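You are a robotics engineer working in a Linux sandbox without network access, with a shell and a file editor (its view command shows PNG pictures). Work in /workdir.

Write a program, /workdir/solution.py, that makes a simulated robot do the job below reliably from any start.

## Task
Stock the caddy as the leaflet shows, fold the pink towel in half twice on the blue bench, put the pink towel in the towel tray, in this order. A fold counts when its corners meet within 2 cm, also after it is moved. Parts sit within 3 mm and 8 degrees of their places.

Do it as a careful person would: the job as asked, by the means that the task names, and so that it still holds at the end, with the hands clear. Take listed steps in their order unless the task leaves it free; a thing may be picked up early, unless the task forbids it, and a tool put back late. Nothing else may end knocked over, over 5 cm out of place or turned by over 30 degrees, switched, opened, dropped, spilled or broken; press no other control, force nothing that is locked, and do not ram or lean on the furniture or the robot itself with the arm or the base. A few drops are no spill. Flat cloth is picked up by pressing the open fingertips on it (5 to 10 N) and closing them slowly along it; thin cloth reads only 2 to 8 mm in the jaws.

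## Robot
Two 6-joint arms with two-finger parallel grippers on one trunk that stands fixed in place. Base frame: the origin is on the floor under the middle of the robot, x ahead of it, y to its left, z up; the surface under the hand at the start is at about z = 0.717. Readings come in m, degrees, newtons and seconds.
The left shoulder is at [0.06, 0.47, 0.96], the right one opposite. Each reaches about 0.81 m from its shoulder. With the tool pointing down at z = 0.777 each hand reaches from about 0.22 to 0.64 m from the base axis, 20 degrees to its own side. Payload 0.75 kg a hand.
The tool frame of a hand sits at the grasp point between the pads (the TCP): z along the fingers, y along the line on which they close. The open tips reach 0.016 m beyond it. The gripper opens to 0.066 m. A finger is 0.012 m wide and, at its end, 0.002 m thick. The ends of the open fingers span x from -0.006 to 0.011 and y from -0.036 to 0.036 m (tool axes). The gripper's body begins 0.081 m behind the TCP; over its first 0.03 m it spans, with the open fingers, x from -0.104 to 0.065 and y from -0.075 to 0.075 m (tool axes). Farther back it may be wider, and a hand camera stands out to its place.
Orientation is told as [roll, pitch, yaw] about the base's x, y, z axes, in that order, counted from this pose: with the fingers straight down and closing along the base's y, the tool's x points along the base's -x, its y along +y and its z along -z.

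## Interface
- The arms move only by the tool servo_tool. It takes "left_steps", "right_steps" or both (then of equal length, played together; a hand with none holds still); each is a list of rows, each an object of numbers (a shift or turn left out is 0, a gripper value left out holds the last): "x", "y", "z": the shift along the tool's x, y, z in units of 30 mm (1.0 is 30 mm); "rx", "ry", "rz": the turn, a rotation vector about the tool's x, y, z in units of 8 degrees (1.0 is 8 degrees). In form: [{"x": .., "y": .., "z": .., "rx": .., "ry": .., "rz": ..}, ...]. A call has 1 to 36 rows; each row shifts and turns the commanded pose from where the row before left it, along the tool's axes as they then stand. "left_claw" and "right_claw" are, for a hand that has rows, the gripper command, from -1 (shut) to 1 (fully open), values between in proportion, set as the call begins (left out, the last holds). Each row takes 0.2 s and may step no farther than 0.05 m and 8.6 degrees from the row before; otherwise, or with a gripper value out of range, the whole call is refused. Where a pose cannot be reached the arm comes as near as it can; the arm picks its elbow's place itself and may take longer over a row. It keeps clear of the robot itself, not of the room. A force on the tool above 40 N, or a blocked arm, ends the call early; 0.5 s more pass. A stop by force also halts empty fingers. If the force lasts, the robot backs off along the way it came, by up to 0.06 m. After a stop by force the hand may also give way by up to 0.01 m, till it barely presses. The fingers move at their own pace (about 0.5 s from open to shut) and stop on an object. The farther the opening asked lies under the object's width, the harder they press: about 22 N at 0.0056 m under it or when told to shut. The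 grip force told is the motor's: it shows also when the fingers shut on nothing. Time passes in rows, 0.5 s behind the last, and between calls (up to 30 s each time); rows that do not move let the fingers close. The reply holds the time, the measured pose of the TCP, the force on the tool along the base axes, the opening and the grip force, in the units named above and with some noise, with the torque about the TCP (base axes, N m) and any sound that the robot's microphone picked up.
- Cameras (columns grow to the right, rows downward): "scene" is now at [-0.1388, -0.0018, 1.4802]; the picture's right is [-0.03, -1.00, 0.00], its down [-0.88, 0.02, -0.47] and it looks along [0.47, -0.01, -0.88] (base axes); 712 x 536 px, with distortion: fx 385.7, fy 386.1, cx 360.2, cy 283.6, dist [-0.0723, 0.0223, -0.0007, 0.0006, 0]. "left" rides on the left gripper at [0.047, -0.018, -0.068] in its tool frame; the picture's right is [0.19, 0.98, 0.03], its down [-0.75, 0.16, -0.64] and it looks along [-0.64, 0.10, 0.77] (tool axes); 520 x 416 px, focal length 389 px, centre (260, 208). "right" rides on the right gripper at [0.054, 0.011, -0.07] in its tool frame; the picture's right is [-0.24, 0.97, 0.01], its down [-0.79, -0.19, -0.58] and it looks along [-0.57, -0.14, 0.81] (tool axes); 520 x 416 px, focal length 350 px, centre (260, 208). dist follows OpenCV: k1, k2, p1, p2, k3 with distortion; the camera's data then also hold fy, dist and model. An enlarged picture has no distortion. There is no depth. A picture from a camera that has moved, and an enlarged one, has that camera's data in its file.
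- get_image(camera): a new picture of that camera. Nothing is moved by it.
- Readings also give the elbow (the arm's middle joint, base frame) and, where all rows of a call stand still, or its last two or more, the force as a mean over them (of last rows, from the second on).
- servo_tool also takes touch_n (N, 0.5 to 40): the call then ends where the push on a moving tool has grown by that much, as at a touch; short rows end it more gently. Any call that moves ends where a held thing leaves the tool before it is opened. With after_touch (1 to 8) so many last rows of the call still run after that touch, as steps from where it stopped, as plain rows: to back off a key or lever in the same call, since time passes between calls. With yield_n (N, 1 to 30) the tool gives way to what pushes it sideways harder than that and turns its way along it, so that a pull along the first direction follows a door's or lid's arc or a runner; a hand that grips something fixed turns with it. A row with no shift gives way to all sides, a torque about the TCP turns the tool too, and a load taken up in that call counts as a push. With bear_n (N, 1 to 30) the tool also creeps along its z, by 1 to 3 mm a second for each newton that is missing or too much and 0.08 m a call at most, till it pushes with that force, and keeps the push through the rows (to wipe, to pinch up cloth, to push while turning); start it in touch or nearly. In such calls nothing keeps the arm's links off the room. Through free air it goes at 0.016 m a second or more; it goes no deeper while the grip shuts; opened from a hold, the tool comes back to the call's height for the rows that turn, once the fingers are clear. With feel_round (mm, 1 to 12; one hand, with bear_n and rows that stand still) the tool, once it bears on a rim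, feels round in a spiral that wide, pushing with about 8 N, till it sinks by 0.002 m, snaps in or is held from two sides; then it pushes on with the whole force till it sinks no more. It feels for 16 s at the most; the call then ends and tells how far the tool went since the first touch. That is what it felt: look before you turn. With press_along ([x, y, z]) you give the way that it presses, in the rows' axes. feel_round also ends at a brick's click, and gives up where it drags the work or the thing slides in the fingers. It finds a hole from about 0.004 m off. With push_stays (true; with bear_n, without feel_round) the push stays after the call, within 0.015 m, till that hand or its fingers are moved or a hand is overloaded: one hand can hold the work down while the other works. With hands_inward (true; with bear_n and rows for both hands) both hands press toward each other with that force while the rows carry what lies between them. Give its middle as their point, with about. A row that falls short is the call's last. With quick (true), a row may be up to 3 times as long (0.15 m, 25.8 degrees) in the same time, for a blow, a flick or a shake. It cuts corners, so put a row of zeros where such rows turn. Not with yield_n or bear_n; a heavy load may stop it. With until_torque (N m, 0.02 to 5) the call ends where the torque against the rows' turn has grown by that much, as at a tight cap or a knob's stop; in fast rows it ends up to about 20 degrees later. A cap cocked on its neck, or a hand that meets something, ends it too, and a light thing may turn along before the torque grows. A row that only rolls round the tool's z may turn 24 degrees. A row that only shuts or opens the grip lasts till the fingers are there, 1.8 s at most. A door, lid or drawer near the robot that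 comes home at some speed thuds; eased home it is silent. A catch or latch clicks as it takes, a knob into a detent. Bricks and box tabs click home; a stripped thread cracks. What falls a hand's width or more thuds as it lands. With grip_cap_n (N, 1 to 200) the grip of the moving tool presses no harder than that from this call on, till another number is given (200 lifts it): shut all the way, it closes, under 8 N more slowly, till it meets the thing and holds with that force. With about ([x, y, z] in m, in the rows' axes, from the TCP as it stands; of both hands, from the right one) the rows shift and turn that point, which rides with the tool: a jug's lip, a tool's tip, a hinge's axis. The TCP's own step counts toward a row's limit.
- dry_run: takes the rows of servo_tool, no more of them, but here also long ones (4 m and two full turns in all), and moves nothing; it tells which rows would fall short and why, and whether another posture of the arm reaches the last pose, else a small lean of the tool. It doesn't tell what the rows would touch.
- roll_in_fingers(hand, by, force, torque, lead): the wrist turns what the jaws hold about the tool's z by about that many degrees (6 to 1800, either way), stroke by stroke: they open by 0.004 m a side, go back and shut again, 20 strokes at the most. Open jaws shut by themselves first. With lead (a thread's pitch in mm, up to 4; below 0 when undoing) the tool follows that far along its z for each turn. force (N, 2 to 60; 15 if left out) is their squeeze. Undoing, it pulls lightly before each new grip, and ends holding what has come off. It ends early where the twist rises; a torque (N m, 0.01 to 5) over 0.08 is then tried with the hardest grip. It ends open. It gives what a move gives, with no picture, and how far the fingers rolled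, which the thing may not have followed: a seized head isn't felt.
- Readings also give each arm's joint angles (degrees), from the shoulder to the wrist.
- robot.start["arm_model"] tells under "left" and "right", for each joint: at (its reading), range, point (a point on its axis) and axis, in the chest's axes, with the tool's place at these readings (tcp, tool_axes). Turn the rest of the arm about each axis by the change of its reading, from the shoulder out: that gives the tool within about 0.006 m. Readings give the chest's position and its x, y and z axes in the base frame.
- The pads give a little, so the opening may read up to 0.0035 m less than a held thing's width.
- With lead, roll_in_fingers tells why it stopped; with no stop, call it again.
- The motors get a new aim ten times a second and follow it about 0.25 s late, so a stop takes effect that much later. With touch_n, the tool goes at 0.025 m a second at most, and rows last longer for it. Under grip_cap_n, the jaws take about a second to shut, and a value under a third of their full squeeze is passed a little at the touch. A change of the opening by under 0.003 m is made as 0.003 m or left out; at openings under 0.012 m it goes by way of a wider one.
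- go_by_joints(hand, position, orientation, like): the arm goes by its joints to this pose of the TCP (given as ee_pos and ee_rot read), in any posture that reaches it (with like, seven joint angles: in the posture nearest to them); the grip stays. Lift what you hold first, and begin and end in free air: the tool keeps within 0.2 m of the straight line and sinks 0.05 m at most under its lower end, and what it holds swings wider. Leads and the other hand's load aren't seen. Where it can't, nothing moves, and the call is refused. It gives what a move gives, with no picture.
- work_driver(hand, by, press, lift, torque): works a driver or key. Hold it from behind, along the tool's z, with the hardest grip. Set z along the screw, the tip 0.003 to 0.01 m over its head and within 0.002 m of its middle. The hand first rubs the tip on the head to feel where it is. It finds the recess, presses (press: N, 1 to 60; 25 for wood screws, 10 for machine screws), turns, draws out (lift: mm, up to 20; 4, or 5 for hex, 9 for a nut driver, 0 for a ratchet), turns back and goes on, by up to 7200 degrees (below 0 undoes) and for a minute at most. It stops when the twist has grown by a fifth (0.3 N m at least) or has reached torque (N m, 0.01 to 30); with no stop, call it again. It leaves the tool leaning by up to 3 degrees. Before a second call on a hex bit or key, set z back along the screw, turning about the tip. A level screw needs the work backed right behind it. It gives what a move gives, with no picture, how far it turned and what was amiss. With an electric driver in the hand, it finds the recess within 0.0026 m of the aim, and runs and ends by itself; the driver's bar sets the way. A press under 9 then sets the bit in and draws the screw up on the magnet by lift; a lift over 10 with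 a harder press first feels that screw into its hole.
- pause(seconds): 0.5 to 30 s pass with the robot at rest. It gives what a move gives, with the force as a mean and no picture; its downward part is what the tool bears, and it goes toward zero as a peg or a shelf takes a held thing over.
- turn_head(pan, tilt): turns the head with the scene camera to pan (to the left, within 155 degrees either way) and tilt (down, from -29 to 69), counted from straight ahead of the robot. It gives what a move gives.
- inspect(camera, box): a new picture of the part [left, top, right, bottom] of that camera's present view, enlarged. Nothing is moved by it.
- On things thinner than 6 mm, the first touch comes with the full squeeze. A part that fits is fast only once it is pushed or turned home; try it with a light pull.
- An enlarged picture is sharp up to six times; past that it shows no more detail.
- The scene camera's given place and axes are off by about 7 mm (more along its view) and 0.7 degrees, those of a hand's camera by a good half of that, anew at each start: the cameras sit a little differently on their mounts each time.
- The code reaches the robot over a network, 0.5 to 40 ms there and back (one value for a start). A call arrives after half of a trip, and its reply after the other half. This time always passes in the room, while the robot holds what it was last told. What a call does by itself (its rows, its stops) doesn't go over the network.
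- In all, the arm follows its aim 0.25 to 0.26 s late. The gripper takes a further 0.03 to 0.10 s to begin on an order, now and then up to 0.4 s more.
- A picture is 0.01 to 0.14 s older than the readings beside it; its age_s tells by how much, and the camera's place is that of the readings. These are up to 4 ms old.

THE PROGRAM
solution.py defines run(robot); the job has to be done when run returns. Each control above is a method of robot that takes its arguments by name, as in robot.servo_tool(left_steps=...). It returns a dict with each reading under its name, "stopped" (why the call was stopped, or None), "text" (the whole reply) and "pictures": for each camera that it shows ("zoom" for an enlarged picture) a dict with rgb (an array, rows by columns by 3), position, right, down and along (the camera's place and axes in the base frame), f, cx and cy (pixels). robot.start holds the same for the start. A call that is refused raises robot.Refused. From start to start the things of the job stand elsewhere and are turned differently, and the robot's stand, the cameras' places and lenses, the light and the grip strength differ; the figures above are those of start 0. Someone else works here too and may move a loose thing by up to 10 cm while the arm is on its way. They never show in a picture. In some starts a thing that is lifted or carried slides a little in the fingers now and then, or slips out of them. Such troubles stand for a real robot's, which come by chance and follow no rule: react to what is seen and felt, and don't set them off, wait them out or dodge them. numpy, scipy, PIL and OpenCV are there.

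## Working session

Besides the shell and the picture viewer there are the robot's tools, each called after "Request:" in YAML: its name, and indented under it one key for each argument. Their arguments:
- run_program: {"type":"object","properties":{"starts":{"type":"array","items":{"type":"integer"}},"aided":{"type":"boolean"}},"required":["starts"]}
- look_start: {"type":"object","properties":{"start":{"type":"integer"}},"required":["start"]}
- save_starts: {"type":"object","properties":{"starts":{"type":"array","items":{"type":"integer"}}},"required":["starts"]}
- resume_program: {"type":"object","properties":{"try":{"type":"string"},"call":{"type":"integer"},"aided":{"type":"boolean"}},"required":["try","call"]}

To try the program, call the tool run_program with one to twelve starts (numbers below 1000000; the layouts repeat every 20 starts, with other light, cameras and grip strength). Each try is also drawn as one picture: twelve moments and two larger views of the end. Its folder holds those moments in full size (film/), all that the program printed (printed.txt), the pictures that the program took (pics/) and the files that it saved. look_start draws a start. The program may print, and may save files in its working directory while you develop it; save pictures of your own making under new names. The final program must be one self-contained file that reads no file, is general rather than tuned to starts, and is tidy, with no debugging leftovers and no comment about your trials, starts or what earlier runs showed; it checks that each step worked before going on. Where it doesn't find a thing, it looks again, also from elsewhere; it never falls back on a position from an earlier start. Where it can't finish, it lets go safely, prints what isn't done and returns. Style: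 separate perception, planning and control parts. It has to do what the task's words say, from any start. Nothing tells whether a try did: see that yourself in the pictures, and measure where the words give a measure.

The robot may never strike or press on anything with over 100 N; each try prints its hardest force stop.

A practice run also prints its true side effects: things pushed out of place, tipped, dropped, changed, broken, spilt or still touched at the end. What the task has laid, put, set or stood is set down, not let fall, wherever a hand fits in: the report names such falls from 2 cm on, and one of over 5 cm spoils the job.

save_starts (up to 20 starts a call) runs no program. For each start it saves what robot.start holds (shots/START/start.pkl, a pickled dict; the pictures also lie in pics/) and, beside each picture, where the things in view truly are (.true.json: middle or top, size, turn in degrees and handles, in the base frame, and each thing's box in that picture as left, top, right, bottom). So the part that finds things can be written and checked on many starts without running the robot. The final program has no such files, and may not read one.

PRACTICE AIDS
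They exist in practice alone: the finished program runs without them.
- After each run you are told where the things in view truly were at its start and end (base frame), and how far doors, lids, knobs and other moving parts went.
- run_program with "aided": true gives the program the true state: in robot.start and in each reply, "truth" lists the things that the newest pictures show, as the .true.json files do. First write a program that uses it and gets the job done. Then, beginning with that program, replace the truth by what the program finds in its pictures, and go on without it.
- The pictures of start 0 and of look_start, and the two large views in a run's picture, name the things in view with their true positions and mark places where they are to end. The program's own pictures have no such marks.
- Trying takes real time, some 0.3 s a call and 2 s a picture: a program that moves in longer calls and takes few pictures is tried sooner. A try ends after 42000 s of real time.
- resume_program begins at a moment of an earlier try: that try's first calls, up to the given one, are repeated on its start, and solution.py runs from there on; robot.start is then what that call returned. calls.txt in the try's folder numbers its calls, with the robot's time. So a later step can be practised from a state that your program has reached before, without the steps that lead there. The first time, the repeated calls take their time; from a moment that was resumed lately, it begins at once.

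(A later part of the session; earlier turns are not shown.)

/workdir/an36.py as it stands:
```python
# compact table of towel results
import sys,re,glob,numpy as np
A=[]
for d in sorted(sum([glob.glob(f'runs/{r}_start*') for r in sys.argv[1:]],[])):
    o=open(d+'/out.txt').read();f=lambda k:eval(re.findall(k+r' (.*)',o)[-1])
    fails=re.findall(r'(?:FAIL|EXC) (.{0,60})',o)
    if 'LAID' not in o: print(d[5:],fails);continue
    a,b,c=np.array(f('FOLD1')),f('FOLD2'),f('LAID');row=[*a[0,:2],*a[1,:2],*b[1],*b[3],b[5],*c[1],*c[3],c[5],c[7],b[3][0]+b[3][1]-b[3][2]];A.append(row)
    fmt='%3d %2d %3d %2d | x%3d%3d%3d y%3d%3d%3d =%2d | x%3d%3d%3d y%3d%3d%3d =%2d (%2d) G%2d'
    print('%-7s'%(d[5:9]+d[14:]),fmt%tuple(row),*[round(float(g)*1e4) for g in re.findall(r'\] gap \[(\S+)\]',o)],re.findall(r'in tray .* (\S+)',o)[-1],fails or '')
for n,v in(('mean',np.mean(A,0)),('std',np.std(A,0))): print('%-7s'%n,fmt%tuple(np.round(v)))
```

Request:
run_program:
  starts: [53,54,79,86,87,89,90,95,1001,1004]
  aided: true

```text
start 53: the program ran to its end; ended at 259 s after 152 calls; force stops 0; side effects: none; picture: runs/066_start53/film.png
truly, at the start (base frame, m): mouthwash beaker middle [0.448, 0.167, 0.77], turned -85.0 degrees; polish tub middle [0.419, 0.34, 0.754], turned 130.0 degrees; brushing timer middle [0.338, 0.342, 0.769], turned -54.0 degrees; microbrush tube middle [0.355, 0.301, 0.766], turned -30.0 degrees; mixing pot middle [0.294, 0.335, 0.751], turned -23.0 degrees; mixing pot middle [0.306, 0.175, 0.751], turned -157.0 degrees; varnish bottle middle [0.356, 0.257, 0.764], turned -39.0 degrees; varnish bottle middle [0.425, 0.247, 0.764], turned -85.0 degrees; floss dispenser middle [0.317, 0.215, 0.756], turned 147.0 degrees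; pink towel middle [0.496, -0.073, 0.726], its own corners [[0.327, 0.07, 0.726], [0.352, -0.231, 0.728], [0.655, -0.212, 0.726], [0.63, 0.09, 0.726]], 100% lying open; blue bench top [0.62, -0.067, 0.723], turned -85.0 degrees; towel tray top [0.487, -0.42, 0.727], turned -86.0 degrees; hygiene set-up board middle [0.445, 0.253, 0.728], turned -85.0 degrees; hygiene caddy middle [0.553, 0.263, 0.745], turned -85.0 degrees; caddy leaflet middle [0.755, -0.114, 0.859], turned -87.0 degrees; towel tray middle [0.487, -0.42, 0.734], turned -86.0 degrees
truly, at the end (base frame, m): mouthwash beaker middle [0.448, 0.167, 0.77], turned -85.0 degrees; polish tub middle [0.419, 0.34, 0.754], turned 130.0 degrees; brushing timer middle [0.338, 0.342, 0.769], turned -54.0 degrees; microbrush tube middle [0.355, 0.301, 0.766], turned -30.0 degrees; mixing pot middle [0.294, 0.335, 0.751], turned -23.0 degrees; mixing pot middle [0.306, 0.175, 0.751], turned -157.0 degrees; varnish bottle middle [0.356, 0.257, 0.764], turned -39.0 degrees; varnish bottle middle [0.425, 0.247, 0.764], turned -85.0 degrees; floss dispenser middle [0.317, 0.215, 0.756], turned 147.0 degrees; pink towel middle [0.49, -0.419, 0.742], its own corners [[0.557, -0.352, 0.736], [0.552, -0.352, 0.742], [0.555, -0.35, 0.748], [0.559, -0.351, 0.73]], 24% lying open; blue bench top [0.62, -0.067, 0.723], turned -85.0 degrees; towel tray top [0.487, -0.42, 0.727], turned -86.0 degrees; towel tray middle [0.487, -0.42, 0.734], turned -86.0 degrees; hygiene set-up board middle [0.445, 0.253, 0.728], turned -85.0 degrees

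start 54: the program ran to its end; ended at 249 s after 145 calls; force stops 0; side effects: none; picture: runs/066_start54/film.png
truly, at the start (base frame, m): mouthwash beaker middle [0.45, 0.255, 0.766], turned -83.0 degrees; polish tub middle [0.443, 0.421, 0.75], turned -3.0 degrees; brushing timer middle [0.421, 0.363, 0.765], turned 175.0 degrees; microbrush tube middle [0.369, 0.429, 0.762], turned 104.0 degrees; mixing pot middle [0.297, 0.424, 0.747], turned 100.0 degrees; mixing pot middle [0.335, 0.224, 0.747], turned 64.0 degrees; varnish bottle middle [0.344, 0.329, 0.76], turned 165.0 degrees; varnish bottle middle [0.377, 0.246, 0.76], turned -83.0 degrees; floss dispenser middle [0.288, 0.287, 0.752], turned 54.0 degrees; pink towel middle [0.505, 0.011, 0.722], its own corners [[0.332, 0.15, 0.722], [0.366, -0.151, 0.723], [0.668, -0.124, 0.722], [0.635, 0.177, 0.722]], 100% lying open; blue bench top [0.629, 0.02, 0.719], turned -83.0 degrees; towel tray top [0.567, -0.314, 0.723], turned -80.0 degrees; hygiene set-up board middle [0.446, 0.336, 0.723], turned -83.0 degrees; hygiene caddy middle [0.561, 0.349, 0.74], turned -83.0 degrees
truly, at the end (base frame, m): mouthwash beaker middle [0.45, 0.255, 0.766], turned -83.0 degrees; polish tub middle [0.443, 0.421, 0.75], turned -3.0 degrees; brushing timer middle [0.421, 0.363, 0.765], turned 175.0 degrees; microbrush tube middle [0.369, 0.429, 0.762], turned 104.0 degrees; mixing pot middle [0.297, 0.424, 0.747], turned 100.0 degrees; mixing pot middle [0.325, 0.252, 0.747], turned 63.0 degrees; varnish bottle middle [0.344, 0.329, 0.76], turned 165.0 degrees; varnish bottle middle [0.377, 0.246, 0.76], turned -83.0 degrees; floss dispenser middle [0.288, 0.287, 0.752], turned 54.0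 degrees; pink towel middle [0.565, -0.315, 0.736], its own corners [[0.636, -0.246, 0.731], [0.631, -0.239, 0.736], [0.636, -0.251, 0.743], [0.635, -0.245, 0.726]], 27% lying open; towel tray top [0.567, -0.314, 0.723], turned -80.0 degrees; towel tray middle [0.567, -0.314, 0.728], turned -80.0 degrees; hygiene set-up board middle [0.446, 0.336, 0.723], turned -83.0 degrees; hygiene caddy middle [0.561, 0.349, 0.74], turned -83.0 degrees

start 79: the program ran to its end; ended at 298 s after 170 calls; force stops 0; side effects: none; picture: runs/066_start79/film.png
truly, at the start (base frame, m): mouthwash beaker middle [0.439, 0.272, 0.769], turned -86.0 degrees; polish tub middle [0.357, 0.426, 0.755], turned -86.0 degrees; brushing timer middle [0.423, 0.332, 0.768], turned -26.0 degrees; microbrush tube middle [0.427, 0.421, 0.766], turned -171.0 degrees; mixing pot middle [0.295, 0.433, 0.753], turned -43.0 degrees; mixing pot middle [0.28, 0.393, 0.753], turned 55.0 degrees; varnish bottle middle [0.369, 0.385, 0.764], turned -30.0 degrees; varnish bottle middle [0.368, 0.267, 0.764], turned -86.0 degrees; floss dispenser middle [0.295, 0.326, 0.757], turned 139.0 degrees; pink towel middle [0.483, 0.021, 0.732], its own corners [[0.317, 0.167, 0.731], [0.347, -0.133, 0.737], [0.638, -0.121, 0.731], [0.62, 0.181, 0.731]], 100% lying open; blue bench top [0.607, 0.025, 0.728], turned -86.0 degrees; towel tray top [0.454, -0.232, 0.732], turned -107.0 degrees; hygiene caddy middle [0.552, 0.357, 0.747], turned -86.0 degrees; hygiene set-up board middle [0.439, 0.349, 0.732], turned -86.0 degrees; towel tray middle [0.454, -0.232, 0.738], turned -107.0 degrees
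truly, at the end (base frame, m): mouthwash beaker middle [0.439, 0.272, 0.769], turned -86.0 degrees; polish tub middle [0.357, 0.426, 0.755], turned -86.0 degrees; brushing timer middle [0.423, 0.332, 0.768], turned -26.0 degrees; microbrush tube middle [0.427, 0.421, 0.766], turned -171.0 degrees; mixing pot middle [0.295, 0.433, 0.753], turned -43.0 degrees; mixing pot middle [0.28, 0.393, 0.753], turned 55.0 degrees; varnish bottle middle [0.369, 0.385, 0.764], turned -30.0 degrees; varnish bottle middle [0.368, 0.267, 0.764], turned -86.0 degrees; floss dispenser middle [0.295, 0.326, 0.757], turned 139.0 degrees; pink towel middle [0.462, -0.257, 0.744], its own corners [[0.542, -0.2, 0.74], [0.537, -0.194, 0.746], [0.533, -0.198, 0.752], [0.539, -0.196, 0.735]], 26% lying open; blue bench top [0.607, 0.025, 0.728], turned -86.0 degrees; towel tray top [0.458, -0.264, 0.732], turned -89.0 degrees; towel tray middle [0.458, -0.264, 0.738], turned -89.0 degrees; hygiene set-up board middle [0.439, 0.349, 0.732], turned -86.0 degrees; hygiene caddy middle [0.552, 0.357, 0.747], turned -86.0 degrees

start 86: the program ran to its end; ended at 266 s after 150 calls; force stops 0; side effects: none; picture: runs/066_start86/film.png
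truly, at the start (base frame, m): mouthwash beaker middle [0.455, 0.164, 0.762], turned -81.0 degrees; polish tub middle [0.43, 0.322, 0.747], turned 38.0 degrees; brushing timer middle [0.468, 0.26, 0.761], turned -66.0 degrees; microbrush tube middle [0.325, 0.316, 0.758], turned -142.0 degrees; mixing pot middle [0.271, 0.274, 0.744], turned 16.0 degrees; mixing pot middle [0.348, 0.254, 0.744], turned 83.0 degrees; varnish bottle middle [0.29, 0.2, 0.756], turned 160.0 degrees; varnish bottle middle [0.385, 0.153, 0.756], turned -81.0 degrees; floss dispenser middle [0.287, 0.234, 0.749], turned 3.0 degrees; pink towel middle [0.517, -0.073, 0.721], its own corners [[0.34, 0.06, 0.721], [0.383, -0.239, 0.722], [0.684, -0.202, 0.721], [0.642, 0.097, 0.721]], 100% lying open; blue bench top [0.641, -0.06, 0.718], turned -81.0 degrees; towel tray top [0.5, -0.406, 0.722], turned -85.0 degrees; hygiene set-up board middle [0.448, 0.25, 0.722], turned -81.0 degrees; hygiene caddy middle [0.558, 0.267, 0.738], turned -81.0 degrees
truly, at the end (base frame, m): mouthwash beaker middle [0.455, 0.164, 0.762], turned -81.0 degrees; polish tub middle [0.43, 0.322, 0.747], turned 38.0 degrees; brushing timer middle [0.468, 0.26, 0.761], turned -66.0 degrees; microbrush tube middle [0.325, 0.316, 0.758], turned -142.0 degrees; mixing pot middle [0.271, 0.274, 0.744], turned 16.0 degrees; mixing pot middle [0.348, 0.254, 0.744], turned 83.0 degrees; varnish bottle middle [0.29, 0.2, 0.756], turned 160.0 degrees; varnish bottle middle [0.385, 0.153, 0.756], turned -81.0 degrees; floss dispenser middle [0.287, 0.234, 0.749], turned 3.0 degrees; pink towel middle [0.502, -0.407, 0.735], its own corners [[0.575, -0.337, 0.731], [0.562, -0.322, 0.736], [0.568, -0.34, 0.743], [0.575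, -0.343, 0.725]], 28% lying open; blue bench top [0.641, -0.06, 0.718], turned -81.0 degrees; towel tray top [0.5, -0.406, 0.722], turned -85.0 degrees; towel tray middle [0.5, -0.406, 0.728], turned -85.0 degrees; hygiene set-up board middle [0.448, 0.25, 0.722], turned -81.0 degrees

start 87: the program ran to its end; ended at 268 s after 152 calls; force stops 0; side effects: none; picture: runs/066_start87/film.png
truly, at the start (base frame, m): mouthwash beaker middle [0.442, 0.254, 0.77], turned -86.0 degrees; polish tub middle [0.337, 0.395, 0.754], turned -143.0 degrees; brushing timer middle [0.446, 0.329, 0.768], turned 151.0 degrees; microbrush tube middle [0.442, 0.459, 0.765], turned 55.0 degrees; mixing pot middle [0.274, 0.42, 0.751], turned 132.0 degrees; mixing pot middle [0.291, 0.243, 0.751], turned 178.0 degrees; varnish bottle middle [0.342, 0.342, 0.763], turned -178.0 degrees; varnish bottle middle [0.372, 0.249, 0.763], turned -86.0 degrees; floss dispenser middle [0.409, 0.392, 0.756], turned -143.0 degrees; pink towel middle [0.484, 0.011, 0.727], its own corners [[0.319, 0.158, 0.727], [0.337, -0.143, 0.728], [0.64, -0.131, 0.727], [0.622, 0.171, 0.727]], 100% lying open; blue bench top [0.608, 0.014, 0.724], turned -86.0 degrees; towel tray top [0.557, -0.295, 0.728], turned -66.0 degrees; hygiene set-up board middle [0.441, 0.339, 0.728], turned -86.0 degrees; hygiene caddy middle [0.552, 0.346, 0.745], turned -86.0 degrees; towel tray middle [0.557, -0.295, 0.734], turned -66.0 degrees
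truly, at the end (base frame, m): mouthwash beaker middle [0.442, 0.254, 0.77], turned -86.0 degrees; polish tub middle [0.337, 0.395, 0.754], turned -143.0 degrees; brushing timer middle [0.446, 0.329, 0.768], turned 151.0 degrees; microbrush tube middle [0.442, 0.459, 0.765], turned 55.0 degrees; mixing pot middle [0.274, 0.42, 0.751], turned 132.0 degrees; mixing pot middle [0.291, 0.243, 0.751], turned 178.0 degrees; varnish bottle middle [0.342, 0.342, 0.763], turned -178.0 degrees; varnish bottle middle [0.372, 0.249, 0.763], turned -86.0 degrees; floss dispenser middle [0.409, 0.392, 0.756], turned -143.0 degrees; pink towel middle [0.553, -0.291, 0.742], its own corners [[0.599, -0.204, 0.738], [0.569, -0.195, 0.74], [0.583, -0.205, 0.748], [0.596, -0.198, 0.731]], 27% lying open; blue bench top [0.608, 0.014, 0.724], turned -86.0 degrees; towel tray top [0.557, -0.295, 0.728], turned -66.0 degrees; towel tray middle [0.557, -0.295, 0.734], turned -66.0 degrees; hygiene set-up board middle [0.441, 0.339, 0.728], turned -86.0 degrees; hygiene caddy middle [0.552, 0.346, 0.745], turned -86.0 degrees

start 89: the program ran to its end; ended at 287 s after 163 calls; force stops 0; side effects: none; picture: runs/066_start89/film.png
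truly, at the start (base frame, m): mouthwash beaker middle [0.441, 0.334, 0.757], turned -88.0 degrees; polish tub middle [0.425, 0.525, 0.743], turned 96.0 degrees; brushing timer middle [0.366, 0.446, 0.756], turned 172.0 degrees; microbrush tube middle [0.452, 0.445, 0.753], turned 159.0 degrees; mixing pot middle [0.277, 0.51, 0.74], turned -166.0 degrees; mixing pot middle [0.316, 0.305, 0.74], turned -60.0 degrees; varnish bottle middle [0.355, 0.507, 0.751], turned 94.0 degrees; varnish bottle middle [0.366, 0.331, 0.751], turned -88.0 degrees; floss dispenser middle [0.283, 0.402, 0.745], turned 162.0 degrees; pink towel middle [0.477, 0.089, 0.718], its own corners [[0.315, 0.241, 0.718], [0.325, -0.061, 0.719], [0.629, -0.058, 0.718], [0.619, 0.245, 0.718]], 100% lying open; blue bench top [0.601, 0.089, 0.715], turned -88.0 degrees; towel tray top [0.489, -0.211, 0.719], turned -110.0 degrees; hygiene set-up board middle [0.443, 0.418, 0.719], turned -88.0 degrees; hygiene caddy middle [0.561, 0.422, 0.734], turned -88.0 degrees; towel tray middle [0.489, -0.211, 0.726], turned -110.0 degrees
truly, at the end (base frame, m): mouthwash beaker middle [0.441, 0.334, 0.757], turned -88.0 degrees; polish tub middle [0.425, 0.525, 0.743], turned 96.0 degrees; brushing timer middle [0.366, 0.446, 0.756], turned 172.0 degrees; microbrush tube middle [0.452, 0.445, 0.753], turned 159.0 degrees; mixing pot middle [0.277, 0.51, 0.74], turned -166.0 degrees; mixing pot middle [0.316, 0.305, 0.74], turned -60.0 degrees; varnish bottle middle [0.355, 0.507, 0.751], turned 94.0 degrees; varnish bottle middle [0.366, 0.331, 0.751], turned -88.0 degrees; floss dispenser middle [0.283, 0.402, 0.745], turned 162.0 degrees; pink towel middle [0.49, -0.212, 0.733], its own corners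 [[0.565, -0.152, 0.728], [0.556, -0.141, 0.733], [0.565, -0.152, 0.739], [0.567, -0.146, 0.722]], 28% lying open; blue bench top [0.601, 0.089, 0.715], turned -88.0 degrees; towel tray top [0.492, -0.214, 0.719], turned -93.0 degrees; towel tray middle [0.492, -0.214, 0.726], turned -93.0 degrees; hygiene set-up board middle [0.443, 0.418, 0.719], turned -88.0 degrees; hygiene caddy middle [0.561, 0.422, 0.734], turned -88.0 degrees

start 90: the program ran to its end; ended at 262 s after 150 calls; force stops 0; side effects: none; picture: runs/066_start90/film.png
truly, at the start (base frame, m): mouthwash beaker middle [0.432, 0.282, 0.764], turned -89.0 degrees; polish tub middle [0.447, 0.37, 0.75], turned 130.0 degrees; brushing timer middle [0.362, 0.453, 0.763], turned 148.0 degrees; microbrush tube middle [0.357, 0.41, 0.76], turned -146.0 degrees; mixing pot middle [0.256, 0.431, 0.747], turned 135.0 degrees; mixing pot middle [0.288, 0.289, 0.747], turned 65.0 degrees; varnish bottle middle [0.322, 0.364, 0.758], turned 122.0 degrees; varnish bottle middle [0.281, 0.329, 0.758], turned -166.0 degrees; floss dispenser middle [0.391, 0.444, 0.751], turned -107.0 degrees; pink towel middle [0.462, 0.03, 0.724], its own corners [[0.304, 0.185, 0.724], [0.308, -0.117, 0.726], [0.611, -0.12, 0.724], [0.608, 0.183, 0.724]], 100% lying open; blue bench top [0.587, 0.027, 0.721], turned -89.0 degrees; hygiene set-up board middle [0.435, 0.359, 0.725], turned -89.0 degrees; hygiene caddy middle [0.548, 0.362, 0.741], turned -89.0 degrees; towel tray middle [0.587, -0.276, 0.731], turned -85.0 degrees
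truly, at the end (base frame, m): mouthwash beaker middle [0.432, 0.282, 0.764], turned -89.0 degrees; polish tub middle [0.447, 0.37, 0.75], turned 130.0 degrees; brushing timer middle [0.362, 0.453, 0.763], turned 148.0 degrees; microbrush tube middle [0.357, 0.41, 0.76], turned -146.0 degrees; mixing pot middle [0.256, 0.431, 0.747], turned 135.0 degrees; mixing pot middle [0.288, 0.289, 0.747], turned 65.0 degrees; varnish bottle middle [0.322, 0.364, 0.758], turned 122.0 degrees; varnish bottle middle [0.281, 0.329, 0.758], turned -166.0 degrees; floss dispenser middle [0.391, 0.444, 0.751], turned -107.0 degrees; pink towel middle [0.587, -0.283, 0.739], its own corners [[0.664, -0.23, 0.734], [0.655, -0.213, 0.738], [0.659, -0.22, 0.745], [0.663, -0.225, 0.728]], 25% lying open; blue bench top [0.587, 0.027, 0.721], turned -89.0 degrees; towel tray top [0.587, -0.276, 0.725], turned -85.0 degrees; towel tray middle [0.587, -0.276, 0.731], turned -85.0 degrees; hygiene set-up board middle [0.435, 0.359, 0.725], turned -89.0 degrees; hygiene caddy middle [0.548, 0.362, 0.741], turned -89.0 degrees

start 95: the program ran to its end; ended at 262 s after 151 calls; force stops 0; side effects: none; picture: runs/066_start95/film.png
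truly, at the start (base frame, m): mouthwash beaker middle [0.478, 0.239, 0.766], turned -93.0 degrees; polish tub middle [0.447, 0.402, 0.752], turned 108.0 degrees; brushing timer middle [0.502, 0.309, 0.765], turned -172.0 degrees; microbrush tube middle [0.514, 0.362, 0.762], turned -27.0 degrees; mixing pot middle [0.367, 0.376, 0.749], turned 179.0 degrees; mixing pot middle [0.341, 0.258, 0.749], turned -159.0 degrees; varnish bottle middle [0.407, 0.331, 0.76], turned -87.0 degrees; varnish bottle middle [0.343, 0.442, 0.76], turned -34.0 degrees; floss dispenser middle [0.341, 0.346, 0.753], turned -48.0 degrees; pink towel middle [0.491, -0.01, 0.726], its own corners [[0.344, 0.156, 0.726], [0.326, -0.145, 0.727], [0.629, -0.17, 0.726], [0.647, 0.132, 0.726]], 100% lying open; blue bench top [0.615, -0.021, 0.723], turned -93.0 degrees; towel tray top [0.498, -0.347, 0.727], turned -84.0 degrees; hygiene set-up board middle [0.487, 0.321, 0.727], turned -93.0 degrees; towel tray middle [0.498, -0.347, 0.734], turned -84.0 degrees; hygiene caddy middle [0.593, 0.315, 0.743], turned -93.0 degrees
truly, at the end (base frame, m): mouthwash beaker middle [0.478, 0.239, 0.766], turned -93.0 degrees; polish tub middle [0.447, 0.402, 0.752], turned 108.0 degrees; brushing timer middle [0.502, 0.309, 0.765], turned -172.0 degrees; microbrush tube middle [0.514, 0.362, 0.762], turned -27.0 degrees; mixing pot middle [0.367, 0.376, 0.749], turned 179.0 degrees; mixing pot middle [0.341, 0.258, 0.749], turned -159.0 degrees; varnish bottle middle [0.407, 0.331, 0.76], turned -87.0 degrees; varnish bottle middle [0.343, 0.442, 0.76], turned -34.0 degrees; floss dispenser middle [0.341, 0.346, 0.753], turned -48.0 degrees; pink towel middle [0.502, -0.341, 0.739], its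 own corners [[0.58, -0.279, 0.736], [0.568, -0.271, 0.742], [0.57, -0.283, 0.748], [0.576, -0.281, 0.73]], 26% lying open; blue bench top [0.615, -0.021, 0.723], turned -93.0 degrees; towel tray top [0.498, -0.347, 0.727], turned -84.0 degrees; towel tray middle [0.498, -0.347, 0.734], turned -84.0 degrees; hygiene set-up board middle [0.487, 0.321, 0.727], turned -93.0 degrees; caddy leaflet middle [0.799, -0.12, 0.85], turned -92.0 degrees

start 1001: the program ran to its end; ended at 259 s after 149 calls; force stops 0; side effects: none; picture: runs/066_start1001/film.png
truly, at the start (base frame, m): mouthwash beaker middle [0.411, 0.231, 0.757], turned -82.0 degrees; polish tub middle [0.383, 0.372, 0.742], turned -34.0 degrees; brushing timer middle [0.416, 0.326, 0.756], turned 135.0 degrees; microbrush tube middle [0.313, 0.392, 0.753], turned -116.0 degrees; mixing pot middle [0.254, 0.403, 0.739], turned 116.0 degrees; mixing pot middle [0.288, 0.23, 0.739], turned -44.0 degrees; varnish bottle middle [0.352, 0.331, 0.751], turned -75.0 degrees; varnish bottle middle [0.301, 0.285, 0.751], turned -130.0 degrees; floss dispenser middle [0.236, 0.308, 0.744], turned 65.0 degrees; pink towel middle [0.471, -0.013, 0.716], its own corners [[0.296, 0.123, 0.717], [0.335, -0.177, 0.718], [0.637, -0.143, 0.717], [0.598, 0.157, 0.717]], 100% lying open; blue bench top [0.595, -0.001, 0.714], turned -82.0 degrees; towel tray top [0.499, -0.363, 0.718], turned -90.0 degrees; hygiene set-up board middle [0.405, 0.311, 0.717], turned -82.0 degrees; hygiene caddy middle [0.522, 0.328, 0.733], turned -82.0 degrees; towel tray middle [0.499, -0.363, 0.724], turned -90.0 degrees
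truly, at the end (base frame, m): mouthwash beaker middle [0.411, 0.231, 0.757], turned -82.0 degrees; polish tub middle [0.383, 0.372, 0.742], turned -34.0 degrees; brushing timer middle [0.416, 0.326, 0.756], turned 135.0 degrees; microbrush tube middle [0.313, 0.392, 0.753], turned -116.0 degrees; mixing pot middle [0.254, 0.403, 0.739], turned 116.0 degrees; mixing pot middle [0.288, 0.23, 0.739], turned -44.0 degrees; varnish bottle middle [0.352, 0.331, 0.751], turned -75.0 degrees; varnish bottle middle [0.301, 0.285, 0.751], turned -130.0 degrees; floss dispenser middle [0.236, 0.308, 0.744], turned 65.0 degrees; pink towel middle [0.503, -0.361, 0.732], its own corners [[0.582, -0.295, 0.727], [0.576, -0.297, 0.733], [0.581, -0.31, 0.74], [0.583, -0.294, 0.721]], 28% lying open; blue bench top [0.595, -0.001, 0.714], turned -82.0 degrees; towel tray top [0.499, -0.363, 0.718], turned -90.0 degrees; towel tray middle [0.499, -0.363, 0.724], turned -90.0 degrees; hygiene set-up board middle [0.405, 0.311, 0.717], turned -82.0 degrees; hygiene caddy middle [0.522, 0.328, 0.733], turned -82.0 degrees

start 1004: the program ran to its end; ended at 266 s after 149 calls; force stops 0; side effects: none; picture: runs/066_start1004/film.png
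truly, at the start (base frame, m): mouthwash beaker middle [0.441, 0.184, 0.765], turned -96.0 degrees; polish tub middle [0.46, 0.371, 0.75], turned 46.0 degrees; brushing timer middle [0.395, 0.36, 0.764], turned 150.0 degrees; microbrush tube middle [0.34, 0.351, 0.761], turned 172.0 degrees; mixing pot middle [0.355, 0.394, 0.747], turned -106.0 degrees; mixing pot middle [0.326, 0.201, 0.747], turned -118.0 degrees; varnish bottle middle [0.388, 0.286, 0.759], turned -133.0 degrees; varnish bottle middle [0.374, 0.19, 0.759], turned -96.0 degrees; floss dispenser middle [0.452, 0.304, 0.752], turned 127.0 degrees; pink towel middle [0.442, -0.06, 0.724], its own corners [[0.303, 0.113, 0.724], [0.272, -0.188, 0.725], [0.573, -0.226, 0.724], [0.605, 0.075, 0.724]], 100% lying open; blue bench top [0.566, -0.077, 0.721], turned -96.0 degrees; towel tray top [0.444, -0.396, 0.725], turned -92.0 degrees; hygiene set-up board middle [0.454, 0.271, 0.725], turned -96.0 degrees; hygiene caddy middle [0.559, 0.26, 0.741], turned -96.0 degrees
truly, at the end (base frame, m): mouthwash beaker middle [0.441, 0.184, 0.765], turned -96.0 degrees; polish tub middle [0.46, 0.371, 0.75], turned 46.0 degrees; brushing timer middle [0.395, 0.36, 0.764], turned 150.0 degrees; microbrush tube middle [0.34, 0.351, 0.761], turned 172.0 degrees; mixing pot middle [0.355, 0.394, 0.747], turned -106.0 degrees; mixing pot middle [0.326, 0.201, 0.747], turned -118.0 degrees; varnish bottle middle [0.388, 0.286, 0.759], turned -133.0 degrees; varnish bottle middle [0.374, 0.19, 0.759], turned -96.0 degrees; floss dispenser middle [0.452, 0.304, 0.752], turned 127.0 degrees; pink towel middle [0.446, -0.398, 0.738], its own corners [[0.527, -0.344, 0.734], [0.524, -0.341, 0.739], [0.525, -0.349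, 0.745], [0.53, -0.342, 0.728]], 26% lying open; blue bench top [0.566, -0.077, 0.721], turned -96.0 degrees; towel tray top [0.444, -0.396, 0.725], turned -92.0 degrees; towel tray middle [0.444, -0.396, 0.731], turned -92.0 degrees; hygiene set-up board middle [0.454, 0.271, 0.725], turned -96.0 degrees
```

```bash
cd /workdir && python3 an36.py 066 | cut -c1-170
```

```text
066_1001 -10  4  -3 16 | x -4-10 -5 y  2  3 -8 =11 | x -1 -7 -2 y -1 -3-16 =16 (25) G13 57 90 -23 
066_1004  -9  1  -2 21 | x -4-12-12 y  1  6 -3 =14 | x -3 -6 -5 y -2  1 -7 = 9 (19) G10 69 90 -19 
066_53   -9  6   0 23 | x -3-10 -8 y  6  3  1 =10 | x -2 -7 -4 y -1 -1  1 = 7 (18) G 8 59 96 -36 
066_54   -5  0  -5 14 | x  0-10 -5 y  0 13  0 =16 | x  1 -3  0 y -1  7 -6 =13 (18) G13 59 88 -32 
066_79   -6  5   0 22 | x  1 -8-12 y  4 14  6 =16 | x  3 -2 -6 y -4  2 -2 = 9 (18) G12 60 86 -26 
066_86   -3  9  -2 15 | x -1-14-12 y  9 24  6 =28 | x  0-11 -7 y  6 22  4 =25 (27) G27 102 86 -29 
066_87   -4 -1 -11 21 | x -2-26-17 y -1 10 -6 =28 | x  0-23-15 y -7 14 -1 =31 (31) G15 66 83 -23 
066_89   -9  1  -4 18 | x -3-14 -7 y  0 15  6 =20 | x -1-12 -1 y -6  3 -6 =14 (18) G 9 70 112 -32 
066_90   -7  3  -2 21 | x  2-10 -7 y  2 14  8 =17 | x  1 -8 -4 y -5 12  5 =19 (20) G 8 73 100 -12 
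066_95  -10  6   1 21 | x -1-16-14 y  6 15  0 =22 | x  4 -7 -6 y  2 11 -1 =14 (19) G21 56 84 -34 
mean     -7  3  -3 19 | x -2-13-10 y  3 12  1 =18 | x  0 -9 -5 y -2  7 -3 =16 (21) G14
std       2  3   3  3 | x  2  5  4 y  3  6  5 = 6 | x  2  6  4 y  4  7  6 = 7 ( 4) G 6
```

```bash
cd /workdir && cat src/32_plan_towel.py && cat build.sh && cat an36.py
```

```text
# ======================================================================
# Planning: the folds and the way into the tray
# ======================================================================

@dataclass(frozen=True)
class Pinch:
    """How an edge of the towel is pinched up: the opening, how far inside the edge the hand stands,
    the pressed layers' height, the press in newtons, and the least gap that tells a whole hold."""
    opening: float
    inset: float
    height: float
    press: float
    least_gap: float

    @property
    def flap(self):
        """The length of cloth that is gathered between the fingers."""
        return self.inset + self.opening / 2


CORNER_PINCH = Pinch(0.050, 0.018, 0.004, 7.0, 0.002)
END_PINCH = Pinch(0.050, 0.025, 0.005, 9.0, 0.0054)
SPINE_PINCH = Pinch(0.066, 0.020, 0.009, 8.0, 0.0068)
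# How far from the towel's side its corners are pinched.
CORNER_MARGIN = 0.014
# How far ahead of its middle the folded towel's right edge is pinched.
OFF_MIDDLE = {END_PINCH: 0.003, SPINE_PINCH: 0.009}
# The first fold lays its corners this far to the left, and so the upper layer a little slack: as the
# inner layer of the second fold it has the shorter way round, and would else stand out at its ends.
LAYER_LEAD = {"left": 0.009, "right": 0.015}
# That turns the lower layer a little, so that its far corners come to lie this much farther ahead.
CORNER_DRIFT = {"left": 0.003, "right": -0.0055}
# The ways of the folds: how far the fingertips are short of their end, how far above the bench,
# and the hand's turn. The first fold's crease is stiff, and buckles in the second unless it leads.
FIRST_FOLD_WAY = ((0.115, 0.129), (0.055, 0.074), (0.0, 0.018))
SECOND_FOLD_WAY = ((0.105, 0.13, -0.5), (0.06, 0.082, -0.6), (0.013, 0.047, -0.35), (0.002, 0.034), (0.0, 0.028))
# The turn by which the finger that stands beyond a thick edge is brought down to the bench.
EDGE_ROLL = 0.07
# The gap between towel and tray that the fingers want, and the least at which they can begin.
ROOM_WANTED, LEAST_ROOM = 0.02, 0.008
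# A tray that is in the way is nudged aside by so little that it still stands in its place.
MOST_NUDGE, MOST_NUDGE_TURN = 0.035, np.radians(21)
# The rim draws the upper layers back; fingers that point the way of the drag make up for that.
DRAG_ROLL = 0.7


def layers_of(cloth):
    """In how many layers the towel lies, told by its outline; None if it lies in no plain shape."""
    for layers, size in ((1, (1, 1)), (2, (0.5, 1)), (4, (0.5, 0.5))):
        if np.abs(cloth.size - TOWEL_SIDE * np.array(size)).max() < 0.045 and cloth.fullness > 0.72:
            return layers
    return None


def tilted(T, rotation_vector):
    """The hand's pose, turned about its fingertips."""
    tips = apply(T, TIP)
    return pose(tips, turn(rotation_vector)) @ pose(-tips) @ T


def reaching(body, T, level=False, most=45):
    """The pose, its fingers leaning out as little as the arm needs to reach it.

    If the tips are to stay level, they lean only about their closing line."""
    axis = np.cross(heading(bearing(T[:3, 3] - body.chain.shoulder)), UP)
    if level:
        axis = T[:3, 1] * np.sign(T[:3, 1] @ axis)
    for spare, lean in product((0.05, 0.035, 0.02), np.radians(np.arange(0, most + 1, 3))):
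        if body.reaches(tilted(T, axis * lean), spare):
            return tilted(T, axis * lean)
    raise Failure("a place is out of reach")


def rolled(body, T):
    """The pose, its fingers pointing to its right as far as a drag wants and the arm allows."""
    for roll, lean in product(np.linspace(DRAG_ROLL, 0.0, 8), (0.0, 0.08, 0.16)):
        hand = tilted(tilted(T, roll * T[:3, 0]), -lean * T[:3, 1])
        if body.reaches(hand, 0.04):
            return hand
    return reaching(body, T)


def fold_way(body, end, yaw, way, stations):
    """Hand poses that bring the fingertips, station by station, to the end of a fold that goes this way."""
    def hand(short, above, turned=0.0):
        return reaching(body, tips_at(end - short * way + UP * above, yaw + turned))

    return [hand(*station) for station in stations]


def second_fold_end(cloth, pinched, corner, gap):
    """Where the fingertips have to let go, so that the upper corners fall on this lower one.

    The more cloth is bunched in the jaws, and the farther the lower half has swung ahead, the
    shorter they fall."""
    margin = cloth.size[0] / 2 - OFF_MIDDLE[END_PINCH] - 0.002
    swung = (corner - pinched) @ cloth.ahead - margin
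    return corner - margin * cloth.ahead - (END_PINCH.flap + 0.006 - 1.15 * gap - 0.4 * swung) * cloth.left


def opened(T, opening):
    """The pose, lifted so that neither fingertip sinks as a leaning hand opens so far."""
    return shifted(T, UP * abs(T[2, 1]) * opening / 2)


def right_side(cloth, as_far_as):
    """Points along the open towel's right side, from its near end to this share of its length."""
    return apply(cloth.frame, [[(share - 0.5) * TOWEL_SIDE, -cloth.size[1] / 2, 0]
                               for share in np.linspace(-0.05, as_far_as, 30)])


def room_beside(cloth, tray):
    """The gap between the tray and the open towel's near half, where the fingers have to work."""
    return tray.distance_to(right_side(cloth, 0.53)).min()


def nudge_clear_of(cloth, tray):
    """The least motion of the tray that makes room beside the towel, as far as the tray may be moved."""
    side = right_side(cloth, 1.0)

    def motion(shift, angle):
        return pose(tray.middle - shift * cloth.left, turn(UP * angle)) @ pose(-tray.middle)

    def merit(how):
        room = tray.distance_to(apply(inverse(motion(*how)), side)).min()
        return min(room, ROOM_WANTED + 0.01) - 0.3 * how[0] - 0.02 * abs(how[1])

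    return motion(*max(product(np.linspace(0, MOST_NUDGE, 8), np.linspace(-1, 1, 15) * MOST_NUDGE_TURN),
                       key=merit))


def way_into_tray(body, spine, bundle, tray, floor):
    """Hand poses that draw the folded towel by its spine over the rim, to lie square in the tray."""
    straight = bearing(tray.middle - bundle.middle) + np.pi / 2
    yaw = straight + wrap(tray.yaw - straight, np.pi / 2)
    way = heading(yaw - np.pi / 2)
    end = at_height(tray.middle, floor) + 0.039 * way + OFF_MIDDLE[SPINE_PINCH] * heading(yaw)
    stations = ((spine + UP * 0.052, bundle.yaw), (spine + 0.02 * way + UP * 0.058, bundle.yaw),
                (end - 0.08 * way + UP * 0.052, yaw), (end - 0.02 * way + UP * 0.042, yaw),
                (end + UP * 0.028, yaw))
    return [rolled(body, tips_at(point, turned)) for point, turned in stations]
#!/bin/bash
# usage: build.sh [extra experiment file]
cd /workdir; cat src/*.py $1 devhook.py > solution.py; python3 -m py_compile solution.py
# compact table of towel results
import sys,re,glob,numpy as np
A=[]
for d in sorted(sum([glob.glob(f'runs/{r}_start*') for r in sys.argv[1:]],[])):
    o=open(d+'/out.txt').read();f=lambda k:eval(re.findall(k+r' (.*)',o)[-1])
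    fails=re.findall(r'(?:FAIL|EXC) (.{0,60})',o)
    if 'LAID' not in o: print(d[5:],fails);continue
    a,b,c=np.array(f('FOLD1')),f('FOLD2'),f('LAID');row=[*a[0,:2],*a[1,:2],*b[1],*b[3],b[5],*c[1],*c[3],c[5],c[7],b[3][0]+b[3][1]-b[3][2]];A.append(row)
    fmt='%3d %2d %3d %2d | x%3d%3d%3d y%3d%3d%3d =%2d | x%3d%3d%3d y%3d%3d%3d =%2d (%2d) G%2d'
    print('%-7s'%(d[5:9]+d[14:]),fmt%tuple(row),*[round(float(g)*1e4) for g in re.findall(r'\] gap \[(\S+)\]',o)],re.findall(r'in tray .* (\S+)',o)[-1],fails or '')
for n,v in(('mean',np.mean(A,0)),('std',np.std(A,0))): print('%-7s'%n,fmt%tuple(np.round(v)))
```

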